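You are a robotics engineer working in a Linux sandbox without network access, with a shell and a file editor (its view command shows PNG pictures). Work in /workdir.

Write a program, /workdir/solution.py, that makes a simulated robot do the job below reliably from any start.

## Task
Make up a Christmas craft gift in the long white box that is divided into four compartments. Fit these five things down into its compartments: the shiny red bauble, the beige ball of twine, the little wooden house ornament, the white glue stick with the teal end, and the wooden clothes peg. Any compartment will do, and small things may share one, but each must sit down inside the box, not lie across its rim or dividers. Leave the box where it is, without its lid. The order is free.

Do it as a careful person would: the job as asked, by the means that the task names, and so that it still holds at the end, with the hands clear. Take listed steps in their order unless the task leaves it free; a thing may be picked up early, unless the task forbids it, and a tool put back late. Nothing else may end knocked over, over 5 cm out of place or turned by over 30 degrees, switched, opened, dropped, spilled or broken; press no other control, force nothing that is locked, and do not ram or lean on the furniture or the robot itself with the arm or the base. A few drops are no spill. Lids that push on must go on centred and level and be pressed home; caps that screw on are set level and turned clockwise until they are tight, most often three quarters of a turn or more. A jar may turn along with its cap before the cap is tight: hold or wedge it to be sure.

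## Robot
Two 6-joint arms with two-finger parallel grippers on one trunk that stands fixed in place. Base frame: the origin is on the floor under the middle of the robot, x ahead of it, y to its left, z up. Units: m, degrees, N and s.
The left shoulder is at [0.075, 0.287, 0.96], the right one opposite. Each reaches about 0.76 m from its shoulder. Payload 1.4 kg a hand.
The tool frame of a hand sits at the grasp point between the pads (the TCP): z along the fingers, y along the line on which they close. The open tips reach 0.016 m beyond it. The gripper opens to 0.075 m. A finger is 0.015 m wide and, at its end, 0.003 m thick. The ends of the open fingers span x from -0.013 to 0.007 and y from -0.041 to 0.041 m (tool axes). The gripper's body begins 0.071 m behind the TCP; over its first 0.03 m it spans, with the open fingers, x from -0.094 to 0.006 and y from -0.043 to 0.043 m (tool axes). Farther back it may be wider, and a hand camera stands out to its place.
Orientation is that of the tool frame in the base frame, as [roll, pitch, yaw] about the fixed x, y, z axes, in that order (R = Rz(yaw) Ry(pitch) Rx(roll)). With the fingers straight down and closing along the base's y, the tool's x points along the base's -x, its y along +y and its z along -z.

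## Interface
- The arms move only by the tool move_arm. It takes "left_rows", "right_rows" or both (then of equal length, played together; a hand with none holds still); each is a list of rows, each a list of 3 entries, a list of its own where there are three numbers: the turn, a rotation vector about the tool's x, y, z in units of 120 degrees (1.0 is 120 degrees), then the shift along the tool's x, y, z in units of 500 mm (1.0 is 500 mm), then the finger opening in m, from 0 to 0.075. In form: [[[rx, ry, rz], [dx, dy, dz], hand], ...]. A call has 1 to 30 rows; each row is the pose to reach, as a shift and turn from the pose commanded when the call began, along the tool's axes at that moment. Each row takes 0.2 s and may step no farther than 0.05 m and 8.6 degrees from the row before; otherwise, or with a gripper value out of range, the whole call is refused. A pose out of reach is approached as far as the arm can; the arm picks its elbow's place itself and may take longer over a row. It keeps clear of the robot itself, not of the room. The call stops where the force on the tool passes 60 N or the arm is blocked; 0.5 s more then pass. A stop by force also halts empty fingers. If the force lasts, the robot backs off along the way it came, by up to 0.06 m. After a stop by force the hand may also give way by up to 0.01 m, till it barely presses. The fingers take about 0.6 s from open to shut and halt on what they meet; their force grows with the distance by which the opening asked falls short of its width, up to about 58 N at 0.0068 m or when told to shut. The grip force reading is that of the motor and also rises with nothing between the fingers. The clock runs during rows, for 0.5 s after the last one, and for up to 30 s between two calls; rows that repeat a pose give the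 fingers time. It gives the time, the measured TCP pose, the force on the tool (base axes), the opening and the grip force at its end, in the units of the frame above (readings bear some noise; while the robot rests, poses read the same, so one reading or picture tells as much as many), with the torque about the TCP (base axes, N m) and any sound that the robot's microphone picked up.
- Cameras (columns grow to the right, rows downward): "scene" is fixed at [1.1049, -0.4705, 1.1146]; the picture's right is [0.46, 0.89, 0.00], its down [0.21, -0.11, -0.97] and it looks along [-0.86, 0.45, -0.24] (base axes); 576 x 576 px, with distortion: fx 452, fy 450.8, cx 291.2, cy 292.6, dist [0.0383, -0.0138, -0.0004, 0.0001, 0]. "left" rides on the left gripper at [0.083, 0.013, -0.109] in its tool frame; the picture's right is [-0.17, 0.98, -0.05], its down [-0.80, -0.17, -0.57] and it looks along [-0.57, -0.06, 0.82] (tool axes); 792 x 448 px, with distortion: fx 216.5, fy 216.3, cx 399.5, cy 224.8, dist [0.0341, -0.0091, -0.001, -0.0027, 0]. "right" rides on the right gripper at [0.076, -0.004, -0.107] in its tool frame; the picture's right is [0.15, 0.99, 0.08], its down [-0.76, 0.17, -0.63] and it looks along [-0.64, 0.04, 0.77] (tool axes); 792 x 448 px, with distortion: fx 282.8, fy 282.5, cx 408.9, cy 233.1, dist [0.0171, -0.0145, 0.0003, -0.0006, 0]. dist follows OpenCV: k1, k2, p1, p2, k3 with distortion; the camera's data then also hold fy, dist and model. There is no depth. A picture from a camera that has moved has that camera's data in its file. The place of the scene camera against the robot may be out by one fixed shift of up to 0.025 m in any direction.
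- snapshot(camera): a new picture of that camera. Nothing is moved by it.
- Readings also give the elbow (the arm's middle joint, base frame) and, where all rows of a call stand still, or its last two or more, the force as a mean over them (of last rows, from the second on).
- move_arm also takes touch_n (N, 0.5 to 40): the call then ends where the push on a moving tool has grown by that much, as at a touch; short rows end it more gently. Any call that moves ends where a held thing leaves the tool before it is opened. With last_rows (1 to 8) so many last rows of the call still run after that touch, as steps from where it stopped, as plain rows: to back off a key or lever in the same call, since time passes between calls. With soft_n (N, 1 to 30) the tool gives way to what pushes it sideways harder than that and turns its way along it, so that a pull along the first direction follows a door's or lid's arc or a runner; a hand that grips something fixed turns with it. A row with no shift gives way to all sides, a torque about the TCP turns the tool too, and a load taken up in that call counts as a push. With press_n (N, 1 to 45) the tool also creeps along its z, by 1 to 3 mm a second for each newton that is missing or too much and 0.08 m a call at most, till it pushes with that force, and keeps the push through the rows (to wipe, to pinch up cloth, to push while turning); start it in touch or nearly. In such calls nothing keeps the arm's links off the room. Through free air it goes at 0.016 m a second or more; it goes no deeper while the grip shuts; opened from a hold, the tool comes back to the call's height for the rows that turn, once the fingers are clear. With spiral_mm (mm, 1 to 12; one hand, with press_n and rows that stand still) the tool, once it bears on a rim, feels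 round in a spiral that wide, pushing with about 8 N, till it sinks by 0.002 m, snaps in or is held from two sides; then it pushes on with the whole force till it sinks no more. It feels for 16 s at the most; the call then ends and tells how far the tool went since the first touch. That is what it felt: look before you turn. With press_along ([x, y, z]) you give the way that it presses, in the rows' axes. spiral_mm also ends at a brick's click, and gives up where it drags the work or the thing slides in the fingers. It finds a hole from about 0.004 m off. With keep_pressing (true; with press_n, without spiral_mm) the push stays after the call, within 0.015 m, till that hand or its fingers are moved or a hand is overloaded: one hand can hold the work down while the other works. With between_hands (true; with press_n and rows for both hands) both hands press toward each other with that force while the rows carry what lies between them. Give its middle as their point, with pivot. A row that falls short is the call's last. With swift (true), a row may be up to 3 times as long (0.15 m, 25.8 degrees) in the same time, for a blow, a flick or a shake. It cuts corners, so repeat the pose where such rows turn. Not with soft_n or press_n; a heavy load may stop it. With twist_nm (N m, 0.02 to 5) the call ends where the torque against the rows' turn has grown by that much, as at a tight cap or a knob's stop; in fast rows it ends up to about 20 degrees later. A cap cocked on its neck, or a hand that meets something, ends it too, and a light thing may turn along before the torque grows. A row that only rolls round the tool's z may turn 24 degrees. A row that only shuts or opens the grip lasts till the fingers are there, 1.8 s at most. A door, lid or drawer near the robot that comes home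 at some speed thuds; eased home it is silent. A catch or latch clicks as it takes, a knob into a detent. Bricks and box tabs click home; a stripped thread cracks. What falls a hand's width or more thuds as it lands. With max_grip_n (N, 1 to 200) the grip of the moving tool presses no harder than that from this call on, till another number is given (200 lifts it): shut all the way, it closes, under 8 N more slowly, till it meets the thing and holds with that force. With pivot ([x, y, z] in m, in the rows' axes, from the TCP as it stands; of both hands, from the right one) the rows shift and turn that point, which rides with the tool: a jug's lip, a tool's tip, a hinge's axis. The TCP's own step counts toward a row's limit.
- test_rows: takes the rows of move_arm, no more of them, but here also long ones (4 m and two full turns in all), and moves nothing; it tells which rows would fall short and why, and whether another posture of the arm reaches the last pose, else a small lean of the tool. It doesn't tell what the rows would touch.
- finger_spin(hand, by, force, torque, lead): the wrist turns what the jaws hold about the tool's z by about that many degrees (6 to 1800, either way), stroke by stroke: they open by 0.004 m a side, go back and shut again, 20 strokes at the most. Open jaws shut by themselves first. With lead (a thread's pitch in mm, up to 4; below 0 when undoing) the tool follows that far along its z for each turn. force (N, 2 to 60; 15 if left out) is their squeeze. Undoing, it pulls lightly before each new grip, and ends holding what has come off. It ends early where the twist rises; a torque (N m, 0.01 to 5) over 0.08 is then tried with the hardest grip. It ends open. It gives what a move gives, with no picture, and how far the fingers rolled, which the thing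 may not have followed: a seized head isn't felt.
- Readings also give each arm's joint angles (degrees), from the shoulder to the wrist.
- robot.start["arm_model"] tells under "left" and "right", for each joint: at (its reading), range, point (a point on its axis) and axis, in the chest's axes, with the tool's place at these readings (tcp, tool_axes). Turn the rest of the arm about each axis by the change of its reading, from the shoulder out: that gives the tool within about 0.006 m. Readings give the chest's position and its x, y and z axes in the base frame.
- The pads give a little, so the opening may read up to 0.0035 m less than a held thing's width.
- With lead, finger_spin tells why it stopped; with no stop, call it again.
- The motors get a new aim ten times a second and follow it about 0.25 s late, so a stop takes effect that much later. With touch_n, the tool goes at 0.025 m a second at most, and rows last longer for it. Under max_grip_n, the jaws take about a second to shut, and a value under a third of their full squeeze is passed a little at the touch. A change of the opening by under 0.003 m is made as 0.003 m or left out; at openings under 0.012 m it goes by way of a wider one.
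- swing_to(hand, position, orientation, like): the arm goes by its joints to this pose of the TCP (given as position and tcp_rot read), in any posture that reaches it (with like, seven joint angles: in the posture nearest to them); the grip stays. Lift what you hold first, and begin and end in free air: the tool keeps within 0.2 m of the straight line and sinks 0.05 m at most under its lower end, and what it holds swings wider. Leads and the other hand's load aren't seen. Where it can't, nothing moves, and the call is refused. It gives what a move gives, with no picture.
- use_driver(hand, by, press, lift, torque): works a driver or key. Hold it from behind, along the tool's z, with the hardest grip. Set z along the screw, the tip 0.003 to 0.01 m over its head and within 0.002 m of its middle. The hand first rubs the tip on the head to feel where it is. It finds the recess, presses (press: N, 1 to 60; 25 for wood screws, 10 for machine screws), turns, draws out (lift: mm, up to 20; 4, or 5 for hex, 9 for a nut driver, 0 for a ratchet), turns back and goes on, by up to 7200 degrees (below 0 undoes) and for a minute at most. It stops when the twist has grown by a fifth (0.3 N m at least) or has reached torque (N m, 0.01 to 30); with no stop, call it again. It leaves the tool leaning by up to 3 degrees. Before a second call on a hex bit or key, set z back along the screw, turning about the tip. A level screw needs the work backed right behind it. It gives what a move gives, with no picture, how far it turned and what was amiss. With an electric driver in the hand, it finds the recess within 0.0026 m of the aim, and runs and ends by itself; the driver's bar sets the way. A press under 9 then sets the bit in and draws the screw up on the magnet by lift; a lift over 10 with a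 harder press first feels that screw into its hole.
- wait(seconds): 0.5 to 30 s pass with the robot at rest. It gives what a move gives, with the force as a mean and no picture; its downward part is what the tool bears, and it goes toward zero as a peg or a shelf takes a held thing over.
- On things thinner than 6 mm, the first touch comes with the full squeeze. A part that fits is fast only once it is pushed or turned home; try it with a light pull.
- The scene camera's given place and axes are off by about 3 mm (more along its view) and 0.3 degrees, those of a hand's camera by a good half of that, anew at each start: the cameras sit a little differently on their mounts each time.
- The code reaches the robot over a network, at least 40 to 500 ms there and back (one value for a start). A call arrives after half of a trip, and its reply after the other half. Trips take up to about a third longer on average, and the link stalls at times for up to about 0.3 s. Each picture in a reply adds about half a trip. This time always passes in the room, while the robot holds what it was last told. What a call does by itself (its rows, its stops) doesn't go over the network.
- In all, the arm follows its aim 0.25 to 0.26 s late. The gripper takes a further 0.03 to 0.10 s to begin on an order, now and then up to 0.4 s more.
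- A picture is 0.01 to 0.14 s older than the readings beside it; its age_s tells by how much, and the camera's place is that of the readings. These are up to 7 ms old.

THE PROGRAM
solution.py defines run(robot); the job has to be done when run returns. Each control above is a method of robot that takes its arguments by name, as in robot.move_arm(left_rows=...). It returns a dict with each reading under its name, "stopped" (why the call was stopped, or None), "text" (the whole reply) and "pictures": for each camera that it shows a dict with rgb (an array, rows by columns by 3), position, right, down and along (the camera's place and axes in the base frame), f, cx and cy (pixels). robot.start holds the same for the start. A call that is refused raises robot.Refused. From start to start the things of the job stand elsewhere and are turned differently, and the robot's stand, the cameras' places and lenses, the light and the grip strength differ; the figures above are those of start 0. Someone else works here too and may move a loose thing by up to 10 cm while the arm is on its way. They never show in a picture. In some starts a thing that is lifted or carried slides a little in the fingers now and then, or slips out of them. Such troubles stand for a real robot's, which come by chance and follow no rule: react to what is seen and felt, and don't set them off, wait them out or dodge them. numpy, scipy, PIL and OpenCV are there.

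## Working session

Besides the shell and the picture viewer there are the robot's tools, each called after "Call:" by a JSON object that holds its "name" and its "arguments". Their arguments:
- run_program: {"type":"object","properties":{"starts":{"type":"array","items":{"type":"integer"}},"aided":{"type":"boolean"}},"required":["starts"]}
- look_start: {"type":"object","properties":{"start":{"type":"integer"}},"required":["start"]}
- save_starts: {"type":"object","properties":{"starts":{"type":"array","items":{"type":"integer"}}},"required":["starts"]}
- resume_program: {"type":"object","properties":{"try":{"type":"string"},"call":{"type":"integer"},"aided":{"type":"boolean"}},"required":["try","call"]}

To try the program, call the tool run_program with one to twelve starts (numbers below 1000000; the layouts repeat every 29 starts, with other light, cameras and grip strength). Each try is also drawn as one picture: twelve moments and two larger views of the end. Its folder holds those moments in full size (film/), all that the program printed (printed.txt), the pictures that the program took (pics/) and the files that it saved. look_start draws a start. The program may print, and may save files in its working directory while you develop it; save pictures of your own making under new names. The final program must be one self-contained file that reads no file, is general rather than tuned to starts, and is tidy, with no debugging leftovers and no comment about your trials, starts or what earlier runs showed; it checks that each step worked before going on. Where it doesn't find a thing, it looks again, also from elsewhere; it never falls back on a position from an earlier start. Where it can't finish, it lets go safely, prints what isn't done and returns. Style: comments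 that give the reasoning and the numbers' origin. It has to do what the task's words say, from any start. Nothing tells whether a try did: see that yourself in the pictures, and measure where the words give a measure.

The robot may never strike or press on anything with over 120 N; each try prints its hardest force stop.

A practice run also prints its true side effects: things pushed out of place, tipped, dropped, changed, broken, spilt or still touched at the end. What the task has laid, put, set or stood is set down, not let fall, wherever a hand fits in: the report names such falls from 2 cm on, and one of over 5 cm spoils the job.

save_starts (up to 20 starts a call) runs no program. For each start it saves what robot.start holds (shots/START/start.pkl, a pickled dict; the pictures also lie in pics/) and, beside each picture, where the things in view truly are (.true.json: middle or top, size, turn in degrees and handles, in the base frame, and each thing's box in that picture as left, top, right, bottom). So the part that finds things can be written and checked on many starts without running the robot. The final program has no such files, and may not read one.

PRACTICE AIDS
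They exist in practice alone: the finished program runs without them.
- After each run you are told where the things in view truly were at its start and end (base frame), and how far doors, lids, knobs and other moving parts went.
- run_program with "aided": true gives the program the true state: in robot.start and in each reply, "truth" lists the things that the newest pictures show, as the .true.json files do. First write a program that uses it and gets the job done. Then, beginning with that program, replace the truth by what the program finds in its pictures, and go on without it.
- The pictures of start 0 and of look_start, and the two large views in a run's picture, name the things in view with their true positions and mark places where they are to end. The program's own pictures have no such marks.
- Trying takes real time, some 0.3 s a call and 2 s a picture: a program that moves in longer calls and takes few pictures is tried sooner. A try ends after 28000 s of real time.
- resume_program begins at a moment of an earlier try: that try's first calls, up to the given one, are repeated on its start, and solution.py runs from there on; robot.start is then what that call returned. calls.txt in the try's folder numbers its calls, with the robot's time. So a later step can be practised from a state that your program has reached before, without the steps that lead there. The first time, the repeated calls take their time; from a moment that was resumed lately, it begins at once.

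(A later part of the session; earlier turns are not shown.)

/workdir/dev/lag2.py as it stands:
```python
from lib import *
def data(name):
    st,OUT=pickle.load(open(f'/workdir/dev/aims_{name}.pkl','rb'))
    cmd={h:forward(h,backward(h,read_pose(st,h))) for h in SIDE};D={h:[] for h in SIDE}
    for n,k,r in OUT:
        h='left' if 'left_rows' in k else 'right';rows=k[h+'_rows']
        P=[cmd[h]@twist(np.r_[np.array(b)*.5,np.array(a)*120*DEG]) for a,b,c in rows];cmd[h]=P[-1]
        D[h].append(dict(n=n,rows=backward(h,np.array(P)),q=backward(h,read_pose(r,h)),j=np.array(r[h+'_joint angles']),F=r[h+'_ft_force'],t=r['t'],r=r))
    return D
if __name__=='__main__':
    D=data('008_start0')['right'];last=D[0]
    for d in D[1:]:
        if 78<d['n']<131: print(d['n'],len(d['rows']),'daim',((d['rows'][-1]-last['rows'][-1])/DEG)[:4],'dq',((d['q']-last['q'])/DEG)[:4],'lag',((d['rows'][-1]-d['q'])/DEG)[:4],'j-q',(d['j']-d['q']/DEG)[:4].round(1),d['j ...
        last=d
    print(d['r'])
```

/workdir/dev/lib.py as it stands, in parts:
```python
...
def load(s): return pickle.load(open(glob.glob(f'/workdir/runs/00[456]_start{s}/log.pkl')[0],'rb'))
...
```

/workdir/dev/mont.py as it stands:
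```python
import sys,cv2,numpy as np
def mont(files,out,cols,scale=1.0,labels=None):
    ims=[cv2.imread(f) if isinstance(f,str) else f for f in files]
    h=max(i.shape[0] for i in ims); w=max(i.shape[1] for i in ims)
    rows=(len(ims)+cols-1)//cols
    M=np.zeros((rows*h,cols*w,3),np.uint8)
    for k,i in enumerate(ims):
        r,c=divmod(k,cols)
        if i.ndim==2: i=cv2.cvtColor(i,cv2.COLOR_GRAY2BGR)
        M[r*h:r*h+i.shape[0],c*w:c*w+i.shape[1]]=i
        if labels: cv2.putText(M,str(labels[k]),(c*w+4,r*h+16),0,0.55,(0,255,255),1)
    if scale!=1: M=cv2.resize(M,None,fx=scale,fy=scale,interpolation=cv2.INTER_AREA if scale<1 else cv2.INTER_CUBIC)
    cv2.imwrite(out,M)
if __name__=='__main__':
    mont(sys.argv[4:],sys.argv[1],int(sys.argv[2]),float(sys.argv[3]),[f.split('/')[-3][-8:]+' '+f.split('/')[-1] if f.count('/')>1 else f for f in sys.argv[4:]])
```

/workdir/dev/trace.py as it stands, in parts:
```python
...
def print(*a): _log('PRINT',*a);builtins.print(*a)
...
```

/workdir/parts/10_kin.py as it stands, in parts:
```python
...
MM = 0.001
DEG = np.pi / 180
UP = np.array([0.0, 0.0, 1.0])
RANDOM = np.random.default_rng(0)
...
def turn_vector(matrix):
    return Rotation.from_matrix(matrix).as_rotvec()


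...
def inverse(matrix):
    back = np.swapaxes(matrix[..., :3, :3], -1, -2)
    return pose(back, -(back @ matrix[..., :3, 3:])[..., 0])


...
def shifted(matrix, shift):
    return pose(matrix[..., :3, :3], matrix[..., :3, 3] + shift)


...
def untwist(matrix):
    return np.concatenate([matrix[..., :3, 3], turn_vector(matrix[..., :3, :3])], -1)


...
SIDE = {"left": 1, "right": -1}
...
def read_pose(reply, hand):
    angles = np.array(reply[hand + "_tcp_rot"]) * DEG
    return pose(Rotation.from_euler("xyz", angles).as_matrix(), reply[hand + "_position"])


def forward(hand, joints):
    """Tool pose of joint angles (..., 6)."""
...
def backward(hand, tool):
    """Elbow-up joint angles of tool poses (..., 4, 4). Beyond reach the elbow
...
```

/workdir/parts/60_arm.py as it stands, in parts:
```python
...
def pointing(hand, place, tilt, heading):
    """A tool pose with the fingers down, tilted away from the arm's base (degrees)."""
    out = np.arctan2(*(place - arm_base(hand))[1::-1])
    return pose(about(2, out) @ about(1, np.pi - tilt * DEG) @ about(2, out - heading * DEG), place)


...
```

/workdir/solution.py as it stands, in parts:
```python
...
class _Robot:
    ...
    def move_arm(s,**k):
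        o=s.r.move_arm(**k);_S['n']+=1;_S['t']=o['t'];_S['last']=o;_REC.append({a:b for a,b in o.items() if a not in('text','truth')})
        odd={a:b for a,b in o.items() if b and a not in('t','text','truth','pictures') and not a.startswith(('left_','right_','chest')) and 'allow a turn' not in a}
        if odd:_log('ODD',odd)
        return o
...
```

```bash
cd /workdir && sed -i "s/(d\['j'\]-d\['q'\]\/DEG)\[:4\].round(1),d\['j'\]\[2\]/(d['j'][[0,1,3,4]]-d['q'][:4]\/DEG).round(1)/" dev/lag2.py; python dev/lag2.py | sed 's/  */ /g'
```

```text
79 15 daim [-37.02 0.69 0.4 17.43] dq [-36.5 0.61 1.15 16.73] lag [-0.33 0.71 -1.7 1.07] j-q [ 0. 0.2 -0.3 0.2]
81 5 daim [ 0.1 5.27 -4.63 1.02] dq [-0.23 5.52 -5.11 1.69] lag [ 0. 0.46 -1.23 0.4 ] j-q [ 0. 0. -0.1 0.1]
82 1 daim [ 0.51 -0.93 1.15 -1. ] dq [ 0.35 -0.12 -1.07 0.09] lag [ 0.16 -0.35 1. -0.69] j-q [-0. 0.3 -0.4 0.3]
83 1 daim [-0.12 -0.53 1.81 -0.8 ] dq [-0.05 0.66 0.68 -0.24] lag [ 0.1 -1.54 2.13 -1.25] j-q [ 0. -0.3 0.6 -0.3]
84 1 daim [-0.02 -1.01 1.13 -0.56] dq [ 0.05 -1.63 3.18 -1.56] lag [ 0.02 -0.93 0.08 -0.25] j-q [-0. -0.1 0.1 -0. ]
85 1 daim [-0.12 2.11 -3.19 1.61] dq [-0.2 0.75 -2.67 1.32] lag [ 0.1 0.42 -0.44 0.04] j-q [ 0.1 -0.3 0.7 -0.4]
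86 1 daim [ 0.03 0.95 2.94 -2.18] dq [-0.04 1.93 0.06 -0.89] lag [ 0.16 -0.55 2.43 -1.26] j-q [ 0. -0.1 0. -0.1]
87 1 daim [ 0.11 0.56 2.86 -1.94] dq [ 0.17 0.87 3.89 -2.26] lag [ 0.1 -0.86 1.4 -0.94] j-q [ 0. -0. 0. -0.]
88 1 daim [-0.15 1.72 -2.03 -0.31] dq [-0.05 0.12 -0.3 -0.82] lag [-0.01 0.75 -0.33 -0.43] j-q [-0. -0.1 0.2 -0.1]
89 1 daim [-0.08 1.61 -0.84 0.99] dq [-0. 1.84 -1.08 0.45] lag [-0.08 0.52 -0.09 0.11] j-q [-0. -0.2 0.3 -0.2]
90 1 daim [-0.04 2.3 -0.86 -0.13] dq [-0.17 3.05 -2.11 0.35] lag [ 0.04 -0.24 1.16 -0.37] j-q [-0. 0.1 -0.2 0.1]
91 1 daim [ 0.28 2.42 -1.16 0.18] dq [ 0.22 1.72 -0.61 0.28] lag [ 0.1 0.46 0.6 -0.47] j-q [ 0. -0.1 0. 0. ]
92 1 daim [-0.11 0.69 -0.56 -0.33] dq [-0.09 2.16 -2.76 0.71] lag [ 0.08 -1.01 2.81 -1.5 ] j-q [ 0. -0.2 0.6 -0.3]
93 1 daim [ 0.05 -2.78 3.1 -1.19] dq [ 0.04 -1.5 3.13 -1.43] lag [ 0.09 -2.29 2.78 -1.26] j-q [-0. -0.4 0.8 -0.3]
94 1 daim [-0.02 0.12 -1.46 0.89] dq [ 0.05 -1.48 1.19 -0.22] lag [ 0.02 -0.7 0.13 -0.15] j-q [-0.1 -0.1 0.4 -0.2]
95 1 daim [-0.11 2.77 -2.12 0.78] dq [-0.11 1.31 -2.03 0.63] lag [ 0.02 0.76 0.05 -0.01] j-q [-0.1 0. -0.2 0. ]
96 1 daim [ 0.08 0.2 -0.08 0.14] dq [ 0.02 0.74 -0.07 0.43] lag [ 0.07 0.22 0.03 -0.29] j-q [ 0. -0.1 0.1 0. ]
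98 1 daim [ 0.03 -4.82 6.4 -3.1 ] dq [ 0.03 -4.48 7.68 -3.91] lag [ 0.07 -0.12 -1.25 0.51] j-q [-0. -0.1 0.1 -0.1]
99 1 daim [-0.03 2.11 -3.08 1.67] dq [-0. 1.24 -3.97 2.03] lag [ 0.04 0.75 -0.35 0.16] j-q [-0. -0.2 0.2 -0.1]
100 1 daim [-0.03 -0.48 1.67 -0.8 ] dq [-0.02 0.08 1.29 -0.46] lag [ 0.04 0.19 0.03 -0.17] j-q [ 0. 0.3 -0.4 0.3]
101 1 daim [ 0.01 -0.73 0.03 -0.11] dq [-0.12 0.37 -1.34 0.46] lag [ 0.17 -0.91 1.39 -0.75] j-q [ 0. -0.1 0.1 -0.1]
102 1 daim [ 0.06 -0.87 4.03 -3.31] dq [ 0.25 -0.03 3.49 -2.76] lag [-0.02 -1.75 1.93 -1.3 ] j-q [-0. 0.1 -0.3 0.2]
103 1 daim [-0.31 -0.79 3.56 -3.36] dq [-0.2 -1.73 4.97 -4.14] lag [-0.12 -0.81 0.52 -0.52] j-q [-0. 0. -0. 0.]
104 1 daim [ 0.11 2.22 0.97 -1.71] dq [-0.02 0.71 2.18 -2.69] lag [ 0.01 0.7 -0.69 0.46] j-q [ 0. -0.1 0.1 -0.1]
105 3 daim [0. 0. 0. 0.] dq [ 0.02 0.29 -0.49 0.4 ] lag [-0.01 0.41 -0.2 0.06] j-q [-0. -0. -0. -0.]
107 1 daim [ 0.02 -1.51 -4.89 5.26] dq [-0. -0.56 -5.02 5.07] lag [ 0.02 -0.54 -0.07 0.25] j-q [-0. -0.1 0.1 -0.1]
108 1 daim [ 0.05 2.32 -7.33 6.56] dq [ 0.03 1. -6.25 5.76] lag [ 0.04 0.78 -1.14 1.05] j-q [-0. -0.2 0.5 -0.2]
109 1 daim [ 0.03 -5.14 2.03 0.32] dq [-0.08 -3.82 1.66 0.86] lag [ 0.16 -0.54 -0.78 0.52] j-q [ 0. -0.3 0.4 -0.2]
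110 1 daim [ 0.21 -3.38 0.49 0.12] dq [ 0.22 -2.54 -0.49 0.83] lag [ 0.14 -1.38 0.21 -0.19] j-q [ 0. 0.1 -0.2 0.1]
111 1 daim [-0.15 -3.01 -0.88 0.93] dq [-0.24 -3.74 0.06 0.39] lag [ 0.23 -0.65 -0.73 0.35] j-q [ 0.1 0. -0.2 0.1]
112 20 daim [38.3 -1.06 2.83 4.71] dq [38.56 -1.99 4.19 3.91] lag [-0.03 0.28 -2.09 1.15] j-q [ 0. -0.1 0.1 -0. ]
113 1 daim [-0.82 2.05 -2.07 0.8 ] dq [-0.71 0.62 -1.93 0.83] lag [-0.13 1.71 -2.23 1.12] j-q [ 0. 0.1 -0.1 0.1]
114 1 daim [ 0.38 0.31 0.36 -0.05] dq [ 0.18 1.34 -1.59 0.46] lag [ 0.07 0.67 -0.28 0.61] j-q [ 0. -0.1 0.1 -0. ]
115 1 daim [ 0.1 -2.27 2.18 -0.75] dq [ 0.14 -1.4 3.17 -0.91] lag [ 0.04 -0.2 -1.27 0.76] j-q [ 0. 0.2 -0.4 0.2]
116 1 daim [-0.12 1.17 -1.72 0.6 ] dq [-0.18 0.22 -1.32 0.52] lag [ 0.1 0.76 -1.68 0.84] j-q [-0. -0.2 0.3 -0.1]
117 1 daim [ 0.06 2.05 -0.07 -0.47] dq [ 0.12 1.62 -0.4 -0.28] lag [ 0.03 1.19 -1.34 0.65] j-q [ 0.1 -0.1 0.2 -0.1]
118 1 daim [-0.08 2.18 -0.31 -0.13] dq [-0.01 2.32 0.46 -0.66] lag [-0.04 1.05 -2.12 1.18] j-q [-0. -0. -0.1 0. ]
119 1 daim [ 0. 2.24 -2.08 1.08] dq [-0.05 1.79 -2.1 1.02] lag [ 0.02 1.5 -2.1 1.24] j-q [ 0. 0.1 -0.3 0.2]
120 1 daim [ 0.09 0.45 0.03 -0.23] dq [ 0.17 0.92 -0.53 0.24] lag [-0.06 1.03 -1.54 0.76] j-q [-0. -0. 0.1 -0.1]
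121 1 daim [-0.18 -1.53 0.91 -0.55] dq [-0.16 -0.41 1.52 -0.73] lag [-0.08 -0.08 -2.15 0.93] j-q [ 0. -0.1 0.3 -0. ]
122 1 daim [ 0.07 -0.13 -1.32 0.46] dq [-0.11 -0.38 -2.27 0.19] lag [ 0.1 0.17 -1.2 1.21] j-q [ 0. -0.1 0.3 -0.1]
123 1 daim [0.24 1.08 1.65 0.2 ] dq [0.28 0.54 0.23 0.24] lag [0.06 0.71 0.22 1.17] j-q [ 0. 0.1 -0.3 0.2]
124 1 daim [-0.2 -0.67 1.07 -0.16] dq [-0.14 0.07 2.21 0.01] lag [ 0. -0.03 -0.92 1. ] j-q [ 0.1 0.1 -0.2 0.1]
126 1 daim [-0.01 -3.38 0.31 0.85] dq [ 0.04 -2.98 0.6 0.69] lag [-0.05 -0.43 -1.21 1.16] j-q [ 0. -0. 0.1 -0.1]
127 1 daim [-0.09 -5.07 3.39 -1.95] dq [-0.15 -5.03 3.17 -1.44] lag [ 0.01 -0.46 -0.99 0.65] j-q [-0. 0.1 -0.1 0.1]
128 5 daim [ 0.16 1.91 -2.2 -0.91] dq [ 0.14 0.91 -2.64 -0.31] lag [ 0.03 0.54 -0.56 0.05] j-q [-0. 0.2 -0.3 0.2]
129 1 daim [-0.06 -0.43 1.56 -0.6 ] dq [ 0.01 0.26 2.25 -1.03] lag [-0.05 -0.15 -1.25 0.49] j-q [ 0. -0.1 0.1 -0.1]
130 1 daim [-0.08 -1.21 -1.39 0.65] dq [-0.18 -0.41 -3.2 1.6 ] lag [ 0.06 -0.95 0.56 -0.46] j-q [ 0. -0.1 0.2 -0.1]
{'stopped': None, 't': 322.1, 'left_position': [0.2542, 0.4857, 1.0237], 'left_tcp_rot': [178.1, 0.4, -177.4], 'left_ft_force': [2.5, 2.2, 1.4], 'left_wrist_torque': [-0.03, 0.03, 0.04], 'left_finger_gap': 0.075, 'left_grip_force': 0.1, 'left_joint angles': [-37.5, 6.2, 0.0, 88.1, 84.3, 91.3, -34.9], 'left_elbow': [0.0981, 0.329, 1.222], 'right_position': [0.2519, -0.4843, 1.0216], 'right_tcp_rot': [-176.7, 0.2, 177.6], 'right_ft_force': [6.0, -2.8, 3.5], 'right_wrist_torque': [-0.05, 0.04, -0.02], 'right_finger_gap': 0.075, 'right_grip_force': 0.1, 'right_joint angles': [-36.9, 4.9, 0.0, 90.0, 83.0, 92.6, -34.5], 'right_elbow': [0.094, -0.3259, 1.2229], "right joints allow a turn about the tool's z of": [160.0, -80.0], 'chest position': [0.0, -0.0001, 0.9602], 'chest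 axes': [[1.0, 0.0, 0.0], [0.0, 1.0, 0.0], [0.0, 0.0, 1.0]], 'pictures': {}}
```

```bash
cd /workdir && cat > dev/exp2.py <<'E'

import pickle
def run(robot):
    LOG=[]
    h='right';S={'aim':backward(h,read_pose(robot.start,h))}
    def send(aims,tag):
        rows=[S['aim']]
        for a in aims:
            n=int(max(abs(a-rows[-1]).max()/(3*DEG),0))+1;rows+=list(np.linspace(rows[-1],a,n+1)[1:])
        for f in range(0,len(rows)-1,30):
            P=forward(h,np.array(rows[f:f+31]))
            r=robot.move_arm(right_rows=[[list(s[3:]/(120*DEG)),list(s[:3]/.5),.075] for s in untwist(inverse(P[0])@P[1:])])
        S['aim']=rows[-1];LOG.append((tag,np.array(rows),{k:v for k,v in r.items() if k!='text'}))
    F=np.array([0.14, 0.45, 0.35, 0.22, 0.15, 0.2])*DEG
    for x in .35,.48,.535:
        T=pointing(h,np.array([x,-.3,.9]),0,0);q=backward(h,T)
        send([q],'go')
        for _ in range(2): LOG.append(('wait',np.array([q]),robot.wait(seconds=1.5)))
        for _ in range(5): send([q],'zero')
        for k in range(6):
            send([backward(h,shifted(T,RANDOM.normal(0,.005,3)*[.5,1,1]))],'off')
            send([q+F*a*(-1)**i for i,a in enumerate(np.linspace(2.5,.5,9))]+[q],'dither')
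        for k in range(4):
            send([backward(h,shifted(T,RANDOM.normal(0,.005,3)*[.5,1,1]))],'off')
            send([q+F*a*(-1)**i for i,a in enumerate(np.linspace(2.,.75,6)) for _ in (0,1)]+[q],'dither2')
        for k in range(1,7): send([backward(h,shifted(T,-k*.01*UP))],'down')
        for k in range(5,-1,-1): send([backward(h,shifted(T,-k*.01*UP))],'up')
        for k in range(1,7): send([backward(h,shifted(T,-(k-1+j/4)*.01*UP)) for j in (1,2,3,4)],'slow')
        send([q],'back')
    pickle.dump(LOG,open('log.pkl','wb'))
E
cat parts/10_kin.py > solution.py; sed -n '/^def pointing/,/^def drawn_back/p' parts/60_arm.py | head -n -1 >> solution.py; cat dev/exp2.py >> solution.py; python -m py_compile solution.py
```

```text
(no output)
```

Call:
{"name": "run_program", "arguments": {"starts": [0], "aided": true}}

```text
start 0: the program ran to its end; ended at 252 s after 141 calls; force stops 0; side effects: none; picture: runs/009_start0/film.png
truly, at the start (base frame, m): boxed bauble middle [0.416, -0.256, 0.796], turned -89.0 degrees; divided bauble box middle [0.465, 0.026, 0.797], turned -166.0 degrees; ball of twine middle [0.371, 0.247, 0.794], turned -153.0 degrees; wooden house ornament middle [0.542, 0.308, 0.811], turned -156.0 degrees; glue stick middle [0.547, -0.267, 0.777], turned -83.0 degrees; clothes peg middle [0.346, -0.163, 0.769], turned -73.0 degrees
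truly, at the end (base frame, m): boxed bauble middle [0.416, -0.256, 0.796], turned -89.0 degrees; divided bauble box middle [0.465, 0.026, 0.797], turned -166.0 degrees; ball of twine middle [0.371, 0.247, 0.794], turned -153.0 degrees; wooden house ornament middle [0.542, 0.308, 0.811], turned -156.0 degrees; glue stick middle [0.475, -0.316, 0.777], turned -74.0 degrees; clothes peg middle [0.346, -0.163, 0.769], turned -73.0 degrees; small green fold-out paper ornament middle [0.646, -0.271, 0.765], turned -130.0 degrees; green fold-out ornament cover middle [0.646, -0.248, 0.767], turned to -0.0 degrees (shut 0.0, open 355.0); right table drawer middle [0.526, -0.271, 0.658], slid to 0.0 (shut 0.0, open 0.32); ornament display stand middle [0.708, -0.606, 0.912], turned 142.0 degrees; bauble box lid middle [0.838, -0.115, 0.775], turned -87.0 degrees; mint paper honeycomb ball middle [0.914, -0.408, 0.825], turned 84.0 degrees; brown paper honeycomb drop middle [0.921, -0.497, 0.799], turned -155.0 degrees
truly, parts that move: right table drawer slides from 0 (shut) to 320 (open) mm: 0 at the start, 0 to 0 on the way, 0 at the end; green fold-out ornament cover turns from 0 (shut) to 355 (open) degrees: -0 at the start, -0 to -0 on the way, -0 at the end
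```

```bash
cd /workdir && cat > dev/lag3.py <<'E'
from lib import *
L=pickle.load(open('/workdir/runs/009_start0/log.pkl','rb'));h='right'
np.set_printoptions(precision=1)
for tag,rows,r in L:
    if tag=='off':continue
    C=forward(h,rows[-1]);M=read_pose(r,h)
    print(tag,(M-C)[:3,3]/MM,turn_vector(M[:3,:3]@C[:3,:3].T)/DEG,(backward(h,M)-rows[-1])[:4]/DEG,round(rows[-1][2]/DEG) if tag=='go' else '')
E
python dev/lag3.py | sed 's/  */ /g; s/\[ /[/g; s/\. / /g'
```

```text
go [1.1 -1.5 3.6] [-0.1 -0.7 0.3] [-0.2 -0.6 -0.2 0.1] 105
wait [0.9 -1.5 3.5] [-0.1 -0.7 0.3] [-0.2 -0.7 -0.1 0.1] 
wait [0.9 -1.5 3.5] [-0.1 -0.7 0.3] [-0.2 -0.7 -0.1 0.1] 
zero [0.9 -1.5 3.5] [-0.1 -0.7 0.3] [-0.2 -0.7 -0.1 0.1] 
zero [0.9 -1.5 3.5] [-0.1 -0.7 0.3] [-0.2 -0.7 -0.1 0.1] 
zero [0.9 -1.5 3.5] [-0.1 -0.7 0.3] [-0.2 -0.7 -0.1 0.1] 
zero [0.9 -1.5 3.5] [-0.1 -0.7 0.3] [-0.2 -0.7 -0.1 0.1] 
zero [0.9 -1.5 3.5] [-0.1 -0.7 0.3] [-0.2 -0.7 -0.1 0.1] 
dither [0.2 -0.7 -1.3] [0.1 0 0.1] [-0.2 0.1 0.1 -0.3] 
dither [-0.6 -0.2 0 ] [0.1 0.2 -0 ] [-0.1 0.1 -0 0.2] 
dither [-0.2 -0.4 0 ] [-0 0 0.3] [-0 -0 0.1 -0 ] 
dither [-0.9 0.2 -1 ] [0.1 0.2 0.2] [0 0.1 0.2 -0.1] 
dither [-0.3 -0.2 -0.6] [-0 0.2 0.1] [-0 0.2 -0 0.1] 
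dither [-1.2 -0.6 0.1] [0 0.2 0 ] [-0.1 -0.1 0.1 0.2] 
dither2 [-0.9 0 -0.9] [0.1 0.3 -0.1] [-0.1 0.1 0.1 0.1] 
dither2 [0 0.3 0.4] [0 0.1 0 ] [0.1 0.1 -0.2 0.2] 
dither2 [0.4 -0.1 0.5] [-0 0 -0.2] [-0 0.1 -0.2 0.1] 
dither2 [-0.8 0 -0.3] [-0 0.3 0 ] [0 0.1 -0 0.2] 
down [1.2 -0.4 4.1] [0.1 -0.5 -0.1] [-0.1 -0.5 -0.4 0.4] 
down [1 0.1 3 ] [0.1 -0.4 -0.1] [-0 -0.4 -0.3 0.3] 
down [1.1 -0.7 2.9] [0.1 -0.4 -0.1] [-0.2 -0.4 -0.3 0.3] 
down [1.7 -0.9 3.3] [0.1 -0.4 -0.2] [-0.2 -0.3 -0.4 0.4] 
down [0.8 0.2 2.6] [0.1 -0.5 0 ] [-0 -0.6 0 0 ] 
down [1.2 -0.7 3.1] [0.1 -0.4 -0.2] [-0.2 -0.5 -0.2 0.3] 
up [-4.2 0.1 -5 ] [0.1 0.9 -0 ] [-0 0.5 0.8 -0.4] 
up [-2.7 -0.6 -5.2] [0.1 0.8 -0.1] [-0.2 0.7 0.5 -0.4] 
up [-3.8 -0.3 -5 ] [0.1 0.8 -0.1] [-0.1 0.4 0.8 -0.5] 
up [-3.3 -0.1 -4.8] [0.1 0.9 -0.1] [-0.1 0.5 0.6 -0.3] 
up [-2.5 -0.5 -5 ] [0.1 0.8 -0.1] [-0.1 0.6 0.6 -0.4] 
up [-3.1 -0.4 -5.6] [0.1 0.8 -0.1] [-0.1 0.5 0.9 -0.5] 
slow [0.6 0.2 1.9] [0.1 -0.1 0 ] [-0 -0.1 -0.3 0.3] 
slow [1 -0.5 4.1] [0.1 -0.4 -0.1] [-0.1 -0.5 -0.4 0.5] 
slow [1.1 -0.3 4 ] [0.1 -0.4 -0.1] [-0.1 -0.5 -0.4 0.5] 
slow [1.7 -0.2 3.5] [0.1 -0.5 -0.1] [-0.1 -0.4 -0.4 0.3] 
slow [1.7 0.1 4 ] [0.1 -0.5 -0.1] [-0 -0.5 -0.4 0.4] 
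slow [1.3 0.1 3.6] [0.1 -0.3 0 ] [-0 -0.4 -0.4 0.5] 
back [-2.8 0.2 -4 ] [0.1 0.9 -0.1] [-0 0.5 0.5 -0.1] 
go [0.3 -0.2 3.6] [0.1 -0.5 -0.1] [-0.1 -0.6 0.1 -0 ] 57
wait [0.4 -0.3 3.7] [0.1 -0.5 -0.1] [-0.1 -0.5 0 0 ] 
wait [0.4 -0.3 3.7] [0.1 -0.5 -0.1] [-0.1 -0.5 0 0 ] 
zero [0.4 -0.3 3.7] [0.1 -0.5 -0.1] [-0.1 -0.5 0 0 ] 
zero [0.4 -0.3 3.7] [0.1 -0.5 -0.1] [-0.1 -0.5 0 0 ] 
zero [0.4 -0.3 3.7] [0.1 -0.5 -0.1] [-0.1 -0.5 0 0 ] 
zero [0.4 -0.3 3.7] [0.1 -0.5 -0.1] [-0.1 -0.5 0 0 ] 
zero [0.4 -0.3 3.7] [0.1 -0.5 -0.1] [-0.1 -0.5 0 0 ] 
dither [-1.6 -0.8 -2.3] [-0 0.4 -0 ] [-0.1 0 0.5 -0.2] 
dither [0.3 -1.4 0.8] [-0 -0.1 -0.2] [-0.2 -0 -0.1 0.1] 
dither [-1.2 -0.8 0.9] [-0.2 0.1 0.1] [-0 -0.2 0.2 0.1] 
dither [-0.2 0.5 0.4] [-0 0.2 0.1] [0.1 0.2 -0.4 0.4] 
dither [-0.5 -0.3 0.7] [-0.1 0.2 0.1] [0 0.1 -0.3 0.4] 
dither [-1.5 0 -1.2] [-0.1 0.4 0.2] [0.1 0.1 0.2 0.1] 
dither2 [-1 0.1 -1.2] [-0 0.4 0 ] [0 0.2 -0 0.2] 
dither2 [0.1 0.2 -2.3] [-0 0.1 0.1] [0 0.2 0.2 -0.3] 
dither2 [-0.3 -0.4 -0.7] [0 0.2 -0 ] [-0 0.2 -0.1 0.1] 
dither2 [-0.2 -0.9 -1.8] [-0.2 0.1 -0.1] [-0 0.1 0.3 -0.3] 
down [0.7 -0.8 2.2] [-0.1 -0.2 -0.1] [-0.1 -0.1 -0.4 0.3] 
down [0 -0.6 2 ] [-0.1 -0.2 -0.1] [-0 -0.3 0 0.1] 
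down [1 -0.5 4.4] [-0.1 -0.5 -0.1] [-0 -0.5 -0.3 0.2] 
down [1.6 -0.6 5.7] [-0.1 -0.7 -0.1] [-0 -0.6 -0.3 0.2] 
down [1.8 -0.8 5.6] [-0.1 -0.6 -0.1] [-0.1 -0.5 -0.5 0.4] 
down [2.3 -0.9 6 ] [-0.1 -0.7 -0.1] [-0.1 -0.5 -0.6 0.4] 
up [-1.4 -0.7 -1.5] [-0.1 0.2 -0.1] [-0.1 -0.1 0.5 -0.2] 
up [-2.1 -0.9 -4.7] [-0.1 0.6 -0.1] [-0.1 0.3 0.6 -0.3] 
up [-1.4 -1.4 -5.1] [-0.1 0.7 -0.2] [-0.2 0.6 0.2 -0.1] 
up [-1.7 -0.6 -6 ] [-0.1 1 -0.1] [-0 0.9 -0 0.1] 
up [-1.6 -0.5 -7.1] [-0.1 0.9 -0.1] [-0 0.8 0.4 -0.3] 
up [-2.4 -1 -6.6] [-0.1 1 -0.1] [-0.1 0.6 0.6 -0.2] 
slow [0.7 -0.4 0.3] [-0.1 0.2 -0.1] [-0 0.5 -0.9 0.6] 
slow [0.5 -0.2 -0.4] [-0.1 0.2 -0.1] [0 0.4 -0.6 0.4] 
slow [-0.1 -0.8 1 ] [-0.1 0.2 -0.1] [-0.1 0.2 -0.5 0.5] 
slow [1.2 -0.7 3.9] [-0.1 -0.3 -0.1] [-0.1 -0.2 -0.6 0.5] 
slow [1.1 -1.3 5.6] [-0.1 -0.6 -0.2] [-0.1 -0.7 -0.2 0.3] 
slow [1.8 -0.8 6.6] [-0.1 -0.7 -0.1] [-0.1 -0.7 -0.4 0.4] 
back [-3 -0.9 -8.7] [-0.1 1 -0.2] [-0.1 0.4 1.4 -0.8] 
go [-3.2 -0.2 1.9] [-0.1 -1 -0.1] [0 -9.2 17.6 -9.4] 14
wait [-3.2 -0.2 1.9] [-0.1 -1 -0.1] [0 -9.2 17.6 -9.4] 
wait [-3.2 -0.2 1.9] [-0.1 -1 -0.1] [0 -9.2 17.6 -9.4] 
zero [-3.2 -0.2 1.9] [-0.1 -1 -0.1] [0 -9.2 17.6 -9.4] 
zero [-3.2 -0.2 1.9] [-0.1 -1 -0.1] [0 -9.2 17.6 -9.4] 
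zero [-3.2 -0.2 1.9] [-0.1 -1 -0.1] [0 -9.2 17.6 -9.4] 
zero [-3.2 -0.2 1.9] [-0.1 -1 -0.1] [0 -9.2 17.6 -9.4] 
zero [-3.2 -0.2 1.9] [-0.1 -1 -0.1] [0 -9.2 17.6 -9.4] 
dither [-3 -0.1 6.2] [-0.1 -1.4 -0 ] [0 -9.5 17.2 -9.1] 
dither [-0.5 0.4 6.7] [-0.1 -2 0.1] [0.1 -9.4 16.8 -9.4] 
dither [-2.2 1 5.2] [0.1 -1.4 0.2] [0.1 -9.1 16.6 -8.9] 
dither [-2.8 0.7 0.4] [0 -0.8 0.2] [0.1 -8.5 16.7 -9 ] 
dither [-6 -1 4.6] [-0.2 -0.7 0.1] [-0 -9.9 18.4 -9.2] 
dither [-4.9 -0.3 1.1] [0 -0.7 0.1] [-0 -9.6 18.7 -9.8] 
dither2 [-1.1 0.3 6.1] [0 -1.8 0.2] [0 -9.3 16.9 -9.3] 
dither2 [-3 0.2 1.4] [-0 -0.9 0 ] [0 -8.8 17 -9.1] 
dither2 [-5.4 0 0.8] [-0.1 -0.4 0.1] [0 -9.1 17.9 -9.2] 
dither2 [-7.5 1.3 -1.1] [-0.1 0.1 0.1] [0.2 -9.4 19 -9.5] 
down [-7.4 0.2 8.2] [0 -0.7 -0 ] [0 -10.4 18.6 -8.9] 
down [-7.2 1 8.1] [0 -0.6 0.1] [0.1 -10.2 18.2 -8.7] 
down [-6.9 0.4 8.4] [0 -0.7 -0 ] [0 -10.3 18.5 -8.9] 
down [-6.9 0.7 9.3] [0 -0.7 -0 ] [0.1 -10.4 18.4 -8.8] 
down [-4.6 0.7 9.8] [-0 -1.2 -0 ] [0.1 -8.3 14.1 -7 ] 
down [-4.9 0 5.8] [-0 -0.6 -0 ] [0 -5.2 8.8 -4.2] 
up [-5 0.2 5.1] [0 -0.8 0 ] [0 -7.8 14.3 -7.3] 
up [-5.1 -0.1 1.4] [-0 -0.4 -0.1] [-0 -9 17.5 -9 ] 
up [-7.3 0.5 -5 ] [0 0.6 0 ] [0.1 -8.2 17.7 -8.9] 
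up [-5.5 1 -3.9] [0 0.1 -0 ] [0.1 -8.3 17.6 -9.1] 
up [-5.1 1.3 -4.3] [0 0 -0.] [0.1 -8.4 17.8 -9.4] 
up [-6.1 0.5 -5.3] [-0 0.4 -0 ] [0.1 -8.2 17.6 -9 ] 
slow [-7.4 0.2 3.5] [-0 -0.1 0 ] [0 -9.3 17.8 -8.5] 
slow [-6.5 -0.7 9.1] [-0 -0.8 -0.1] [-0.1 -10.1 17.9 -8.6] 
slow [-5 0.2 8.1] [0 -1 -0.] [0 -9.9 17.7 -8.8] 
slow [-4.6 0.1 7.2] [0 -0.8 -0 ] [0 -9.2 16.7 -8.2] 
slow [-5.4 0.6 9.2] [0 -0.8 -0 ] [0.1 -7.8 13.3 -6.3] 
slow [-6.6 0.5 2.6] [0 -0.1 0 ] [0.1 -5.1 9.4 -4.4] 
back [-5.9 0.3 -3.2] [-0 0.1 -0 ] [0 -8.6 17.9 -9.2] 
```

```bash
cd /workdir && cat > dev/lag4.py <<'E'
from lag2 import *
A=[]
for n in '008_start0','008_start3':
    for h,D in data(n).items(): A+=[(d['rows'][-1][2]/DEG,d['j'][3],d['n'],d['rows'][-1][1]/DEG,d['rows'][-1][3]/DEG) for d in D]
A=np.array(sorted(A));print(A[:40:2].round(1).tolist());print(np.percentile(A[:,0],[5,10,25,50]))
L=pickle.load(open('/workdir/runs/009_start0/log.pkl','rb'))
for tag,rows,r in L[-46::3]: print(tag,r['right_joint angles'],(rows[-1]/DEG).round(1),[(k,v) for k,v in r.items() if 'reach' in k])
E
python dev/lag4.py
```

```text
[[21.4, 21.3, 49.0, 64.8, 86.3], [22.7, 26.1, 56.0, 69.0, 84.1], [22.8, 24.3, 390.0, 67.0, 80.3], [23.2, 25.2, 392.0, 62.3, 80.5], [23.6, 24.6, 353.0, 64.2, 82.8], [23.9, 26.9, 48.0, 64.5, 84.6], [24.1, 23.8, 119.0, 56.6, 76.4], [24.4, 25.7, 52.0, 64.0, 85.9], [24.8, 25.9, 81.0, 63.5, 83.8], [24.9, 24.7, 109.0, 71.9, 73.9], [25.2, 27.9, 386.0, 71.4, 77.3], [25.4, 26.4, 59.0, 66.1, 82.8], [25.4, 25.5, 67.0, 62.7, 85.3], [25.4, 25.5, 96.0, 73.7, 80.0], [25.5, 22.3, 394.0, 53.4, 78.9], [25.7, 26.8, 85.0, 63.2, 83.1], [25.8, 24.3, 283.0, 66.2, 53.7], [25.9, 24.8, 313.0, 65.0, 54.1], [25.9, 25.9, 65.0, 61.7, 84.7], [26.0, 23.8, 92.0, 73.4, 79.4]]
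[25.77 27.54 30.53 46.38]
wait [0.0, 61.0, 0.0, 31.4, 86.7, 90.1, 0.1] [ 0.  70.1 13.8 96.1 -0.   0. ] []
zero [0.0, 61.0, 0.0, 31.4, 86.7, 90.1, 0.1] [ 0.  70.1 13.8 96.1 -0.   0. ] []
zero [0.0, 61.0, 0.0, 31.4, 86.7, 90.1, 0.1] [ 0.  70.1 13.8 96.1 -0.   0. ] []
off [0.1, 60.5, 0.0, 31.7, 86.8, 90.1, 0.0] [ 0.2 70.2 13.8 96.   0.   0.2] []
dither [0.1, 60.8, 0.0, 31.0, 86.9, 89.9, -0.1] [ 0.  70.1 13.8 96.1 -0.   0. ] []
off [-0.1, 60.8, 0.0, 31.9, 87.1, 90.0, -0.1] [-0.3 69.3 13.8 96.9 -0.  -0.3] []
dither [0.0, 60.6, 0.0, 32.4, 86.4, 89.9, -0.1] [ 0.  70.1 13.8 96.1 -0.   0. ] []
off [-0.1, 61.0, 0.0, 30.8, 86.7, 90.0, -0.2] [-0.2 70.6 13.8 95.6 -0.  -0.2] []
dither2 [0.1, 60.9, 0.0, 31.9, 86.8, 90.1, 0.0] [ 0.  70.1 13.8 96.1 -0.   0. ] []
down [0.0, 60.7, 0.0, 32.5, 86.1, 90.0, 0.1] [ 0.  71.1 13.8 95.  -0.   0. ] []
down [0.1, 63.8, 0.0, 32.5, 83.0, 90.0, 0.1] [ 0.  74.3 13.8 91.9 -0.   0. ] []
up [0.0, 65.2, 0.0, 32.9, 81.1, 90.0, 0.1] [ 0.  73.1 18.4 88.5 -0.   0. ] []
up [0.1, 63.6, 0.0, 31.8, 84.6, 90.0, 0.1] [ 0.  72.2 13.8 94.  -0.   0. ] []
slow [0.0, 61.8, 0.0, 31.7, 86.5, 90.0, 0.1] [ 0.  71.1 13.8 95.  -0.   0. ] []
slow [0.0, 64.9, 0.0, 30.8, 83.5, 90.0, 0.1] [ 0.  74.3 13.8 91.9 -0.   0. ] []
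back [0.0, 61.5, 0.0, 31.7, 87.0, 90.0, 0.1] [ 0.  70.1 13.8 96.1 -0.   0. ] []
```

```bash
cd /workdir && cat > dev/exp3.py <<'E'

import pickle
def run(robot):
  LOG=[]
  for h in SIDE:
    S={'aim':backward(h,read_pose(robot.start,h))}
    def send(aims,tag,goal=None):
        rows=[S['aim']]
        for a in aims:
            n=int(max(abs(a-rows[-1]).max()/(3.5*DEG),0))+1;rows+=list(np.linspace(rows[-1],a,n+1)[1:])
        for f in range(0,len(rows)-1,30):
            P=forward(h,np.array(rows[f:f+31]))
            r=robot.move_arm(**{h+'_rows':[[list(s[3:]/(120*DEG)),list(s[:3]/.5),.075] for s in untwist(inverse(P[0])@P[1:])]})
        S['aim']=rows[-1];LOG.append((h,tag,e,rows[-1],goal,{k:v for k,v in r.items() if k!='text'}))
    F=np.array([0.14, 0.55, 0.45, 0.35, 0.15, 0.2])*DEG
    for e in 80,45,34,26:
        Ts=[pointing(h,np.array([x,.36*SIDE[h],.94]),18,0) for x in np.arange(.3,.7,.001)]
        T=min(Ts,key=lambda T:abs(backward(h,T)[2]/DEG-e));q=backward(h,T)
        send([q],'go',q)
        for k in range(3):
            send([backward(h,shifted(T,RANDOM.normal(0,.005,3)*[.2,1,1]))]+[q+F*a*(-1)**i for i,a in enumerate(np.linspace(2.5,.5,9))]+[q],'ditherA',q)
        for k in range(3):
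            send([backward(h,shifted(T,RANDOM.normal(0,.005,3)*[.2,1,1]))]+[q+F*[1,1,-1,1,1,1]*a*(-1)**i for i,a in enumerate(np.linspace(2.5,.5,9))]+[q],'ditherB',q)
        drag=np.zeros(6);last=q
        for k in [1,2,3,4,5,4,3,2]:
            g=backward(h,shifted(T,-k*.012*UP));drag=np.clip(drag+(g-last)/(.25*DEG),-1,1);last=g
            send([g+F*drag],f'step{k}',g)
  pickle.dump(LOG,open('log.pkl','wb'))
E
cat parts/10_kin.py > solution.py; sed -n '/^def pointing/,/^def drawn_back/p' parts/60_arm.py | head -n -1 >> solution.py; cat dev/exp3.py >> solution.py; python -m py_compile solution.py
```

```text
(no output)
```

Call:
{"name": "run_program", "arguments": {"starts": [1,2,3,4], "aided": true}}

```text
start 1: the program ran to its end; ended at 214 s after 120 calls; force stops 0; side effects: none; picture: runs/010_start1/film.png
truly, at the start (base frame, m): boxed bauble middle [0.481, -0.17, 0.797], turned -88.0 degrees; divided bauble box middle [0.449, 0.119, 0.799], turned -97.0 degrees; ball of twine middle [0.442, 0.364, 0.795], turned -64.0 degrees; wooden house ornament middle [0.622, 0.165, 0.812], turned -134.0 degrees; glue stick middle [0.625, -0.168, 0.778], turned -94.0 degrees; clothes peg middle [0.483, -0.095, 0.771], turned -166.0 degrees
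truly, at the end (base frame, m): boxed bauble middle [0.481, -0.17, 0.797], turned -88.0 degrees; divided bauble box middle [0.449, 0.119, 0.799], turned -97.0 degrees; ball of twine middle [0.442, 0.364, 0.795], turned -64.0 degrees; wooden house ornament middle [0.622, 0.165, 0.812], turned -134.0 degrees; glue stick middle [0.625, -0.168, 0.778], turned -94.0 degrees; clothes peg middle [0.483, -0.095, 0.771], turned -166.0 degrees; new bead garland middle [0.768, 0.44, 0.773]; left table drawer middle [0.569, 0.417, 0.659], slid to 0.0 (shut 0.0, open 0.32); small green fold-out paper ornament middle [0.705, -0.171, 0.766], turned -159.0 degrees; green fold-out ornament cover middle [0.716, -0.15, 0.768], turned to -0.0 degrees (shut 0.0, open 355.0); gift card middle [0.677, 0.602, 0.766], turned -88.0 degrees; ornament display stand middle [0.796, -0.523, 0.913], turned -176.0 degrees; right table drawer middle [0.592, -0.182, 0.659], slid to 0.0 (shut 0.0, open 0.32); rubber stamp middle [0.868, 0.585, 0.804], turned -122.0 degrees; mint paper honeycomb ball middle [0.976, -0.285, 0.826], turned 93.0 degrees; brown paper honeycomb drop middle [0.998, -0.374, 0.8], turned -146.0 degrees
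truly, parts that move: left table drawer slides from 0 (shut) to 320 (open) mm: 0 at the start, 0 to 0 on the way, 0 at the end; right table drawer slides from 0 (shut) to 320 (open) mm: 0 at the start, 0 to 0 on the way, 0 at the end; green fold-out ornament cover turns from 0 (shut) to 355 (open) degrees: -0 at the start, -0 to -0 on the way, -0 at the end

start 2: the program ran to its end; ended at 219 s after 120 calls; force stops 0; side effects: none; picture: runs/010_start2/film.png
truly, at the start (base frame, m): boxed bauble middle [0.433, -0.257, 0.79], turned -97.0 degrees; divided bauble box middle [0.537, -0.044, 0.791], turned -166.0 degrees; ball of twine middle [0.429, 0.22, 0.788], turned -5.0 degrees; wooden house ornament middle [0.585, 0.241, 0.804], turned 20.0 degrees; glue stick middle [0.56, -0.288, 0.77], turned -86.0 degrees; clothes peg middle [0.388, -0.2, 0.763], turned 89.0 degrees
truly, at the end (base frame, m): boxed bauble middle [0.433, -0.257, 0.79], turned -97.0 degrees; divided bauble box middle [0.537, -0.044, 0.791], turned -166.0 degrees; ball of twine middle [0.429, 0.22, 0.788], turned -5.0 degrees; wooden house ornament middle [0.585, 0.241, 0.804], turned 20.0 degrees; glue stick middle [0.56, -0.288, 0.77], turned -86.0 degrees; clothes peg middle [0.388, -0.2, 0.763], turned 89.0 degrees; small green fold-out paper ornament middle [0.665, -0.303, 0.759], turned 180.0 degrees; green fold-out ornament cover middle [0.683, -0.288, 0.761], turned to -0.0 degrees (shut 0.0, open 355.0); gift card middle [0.75, 0.473, 0.758], turned -97.0 degrees; left table drawer middle [0.614, 0.308, 0.652], slid to 0.0 (shut 0.0, open 0.32); right table drawer middle [0.54, -0.287, 0.652], slid to 0.0 (shut 0.0, open 0.32); new bead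 garland middle [0.797, 0.274, 0.766]; ornament display stand middle [0.679, -0.636, 0.912], turned 113.0 degrees; gift card middle [0.764, 0.632, 0.758], turned -93.0 degrees; mint paper honeycomb ball middle [0.93, -0.486, 0.819], turned 81.0 degrees; bauble box lid middle [0.871, -0.177, 0.769], turned -95.0 degrees
truly, parts that move: left table drawer slides from 0 (shut) to 320 (open) mm: 0 at the start, 0 to 0 on the way, 0 at the end; green fold-out ornament cover turns from 0 (shut) to 355 (open) degrees: -0 at the start, -0 to -0 on the way, -0 at the end; right table drawer slides from 0 (shut) to 320 (open) mm: 0 at the start, 0 to 0 on the way, 0 at the end

start 3: the program ran to its end; ended at 257 s after 120 calls; force stops 0; side effects: none; picture: runs/010_start3/film.png
truly, at the start (base frame, m): boxed bauble middle [0.485, -0.189, 0.798], turned -85.0 degrees; divided bauble box middle [0.528, 0.12, 0.8], turned 174.0 degrees; ball of twine middle [0.451, 0.367, 0.797], turned 117.0 degrees; wooden house ornament middle [0.538, 0.379, 0.813], turned 115.0 degrees; glue stick middle [0.634, -0.189, 0.78], turned -96.0 degrees; clothes peg middle [0.386, -0.028, 0.772], turned 77.0 degrees; right table drawer middle [0.596, -0.196, 0.66], slid to 0.0 (shut 0.0, open 0.32); green fold-out ornament cover middle [0.685, -0.174, 0.769], turned to -0.0 degrees (shut 0.0, open 355.0); small green fold-out paper ornament middle [0.697, -0.194, 0.768], turned -91.0 degrees
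truly, at the end (base frame, m): boxed bauble middle [0.485, -0.189, 0.798], turned -85.0 degrees; divided bauble box middle [0.528, 0.12, 0.8], turned 174.0 degrees; ball of twine middle [0.451, 0.367, 0.797], turned 117.0 degrees; wooden house ornament middle [0.538, 0.379, 0.813], turned 115.0 degrees; glue stick middle [0.634, -0.189, 0.78], turned -96.0 degrees; clothes peg middle [0.386, -0.028, 0.772], turned 77.0 degrees; new bead garland middle [0.756, 0.395, 0.774]; left table drawer middle [0.546, 0.402, 0.66], slid to 0.0 (shut 0.0, open 0.32); small green fold-out paper ornament middle [0.697, -0.194, 0.768], turned -91.0 degrees; green fold-out ornament cover middle [0.685, -0.174, 0.769], turned to -0.0 degrees (shut 0.0, open 355.0); gift card middle [0.645, 0.591, 0.767], turned -85.0 degrees; right table drawer middle [0.596, -0.196, 0.66], slid to 0.0 (shut 0.0, open 0.32); ornament display stand middle [0.821, -0.51, 0.932], turned -132.0 degrees; mint paper honeycomb ball middle [0.968, -0.31, 0.828], turned 110.0 degrees; gift card middle [0.627, 0.75, 0.767], turned -81.0 degrees; sheet of tissue paper middle [0.981, 0.408, 0.767], its own corners [[0.841, 0.515, 0.767], [0.875, 0.268, 0.767], [1.122, 0.302, 0.767], [1.088, 0.549, 0.767]], 100% lying open
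truly, parts that move: right table drawer slides from 0 (shut) to 320 (open) mm: 0 at the start, 0 to 0 on the way, 0 at the end; green fold-out ornament cover turns from 0 (shut) to 355 (open) degrees: -0 at the start, -0 to -0 on the way, -0 at the end; left table drawer slides from 0 (shut) to 320 (open) mm: 0 at the start, 0 to 0 on the way, 0 at the end

start 4: the program ran to its end; ended at 250 s after 120 calls; force stops 0; side effects: none; picture: runs/010_start4/film.png
truly, at the start (base frame, m): boxed bauble middle [0.409, -0.315, 0.787], turned -95.0 degrees; divided bauble box middle [0.463, 0.001, 0.788], turned 40.0 degrees; ball of twine middle [0.501, 0.243, 0.785], turned 22.0 degrees; wooden house ornament middle [0.678, 0.022, 0.801], turned 37.0 degrees; glue stick middle [0.553, -0.352, 0.768], turned -87.0 degrees; clothes peg middle [0.375, -0.179, 0.76], turned -102.0 degrees
truly, at the end (base frame, m): boxed bauble middle [0.409, -0.315, 0.787], turned -95.0 degrees; divided bauble box middle [0.463, 0.001, 0.788], turned 40.0 degrees; ball of twine middle [0.501, 0.243, 0.785], turned 22.0 degrees; wooden house ornament middle [0.678, 0.022, 0.801], turned 37.0 degrees; glue stick middle [0.553, -0.352, 0.768], turned -87.0 degrees; clothes peg middle [0.375, -0.179, 0.76], turned -102.0 degrees; small green fold-out paper ornament middle [0.617, -0.351, 0.756], turned -159.0 degrees; green fold-out ornament cover middle [0.63, -0.331, 0.758], turned to -0.0 degrees (shut 0.0, open 355.0); gift card middle [0.698, 0.426, 0.756], turned -95.0 degrees; right table drawer middle [0.518, -0.341, 0.649], slid to 0.0 (shut 0.0, open 0.32); left table drawer middle [0.568, 0.257, 0.649], slid to 0.0 (shut 0.0, open 0.32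); new bead garland middle [0.776, 0.195, 0.763]; gift card middle [0.706, 0.586, 0.756], turned -91.0 degrees; bauble box lid middle [0.844, -0.218, 0.766], turned -93.0 degrees; rubber stamp middle [0.881, 0.415, 0.793], turned -121.0 degrees; ornament display stand middle [0.674, -0.682, 0.907], turned 138.0 degrees
truly, parts that move: left table drawer slides from 0 (shut) to 320 (open) mm: 0 at the start, 0 to 0 on the way, 0 at the end; green fold-out ornament cover turns from 0 (shut) to 355 (open) degrees: -0 at the start, -0 to -0 on the way, -0 at the end; right table drawer slides from 0 (shut) to 320 (open) mm: 0 at the start, 0 to 0 on the way, 0 at the end
```

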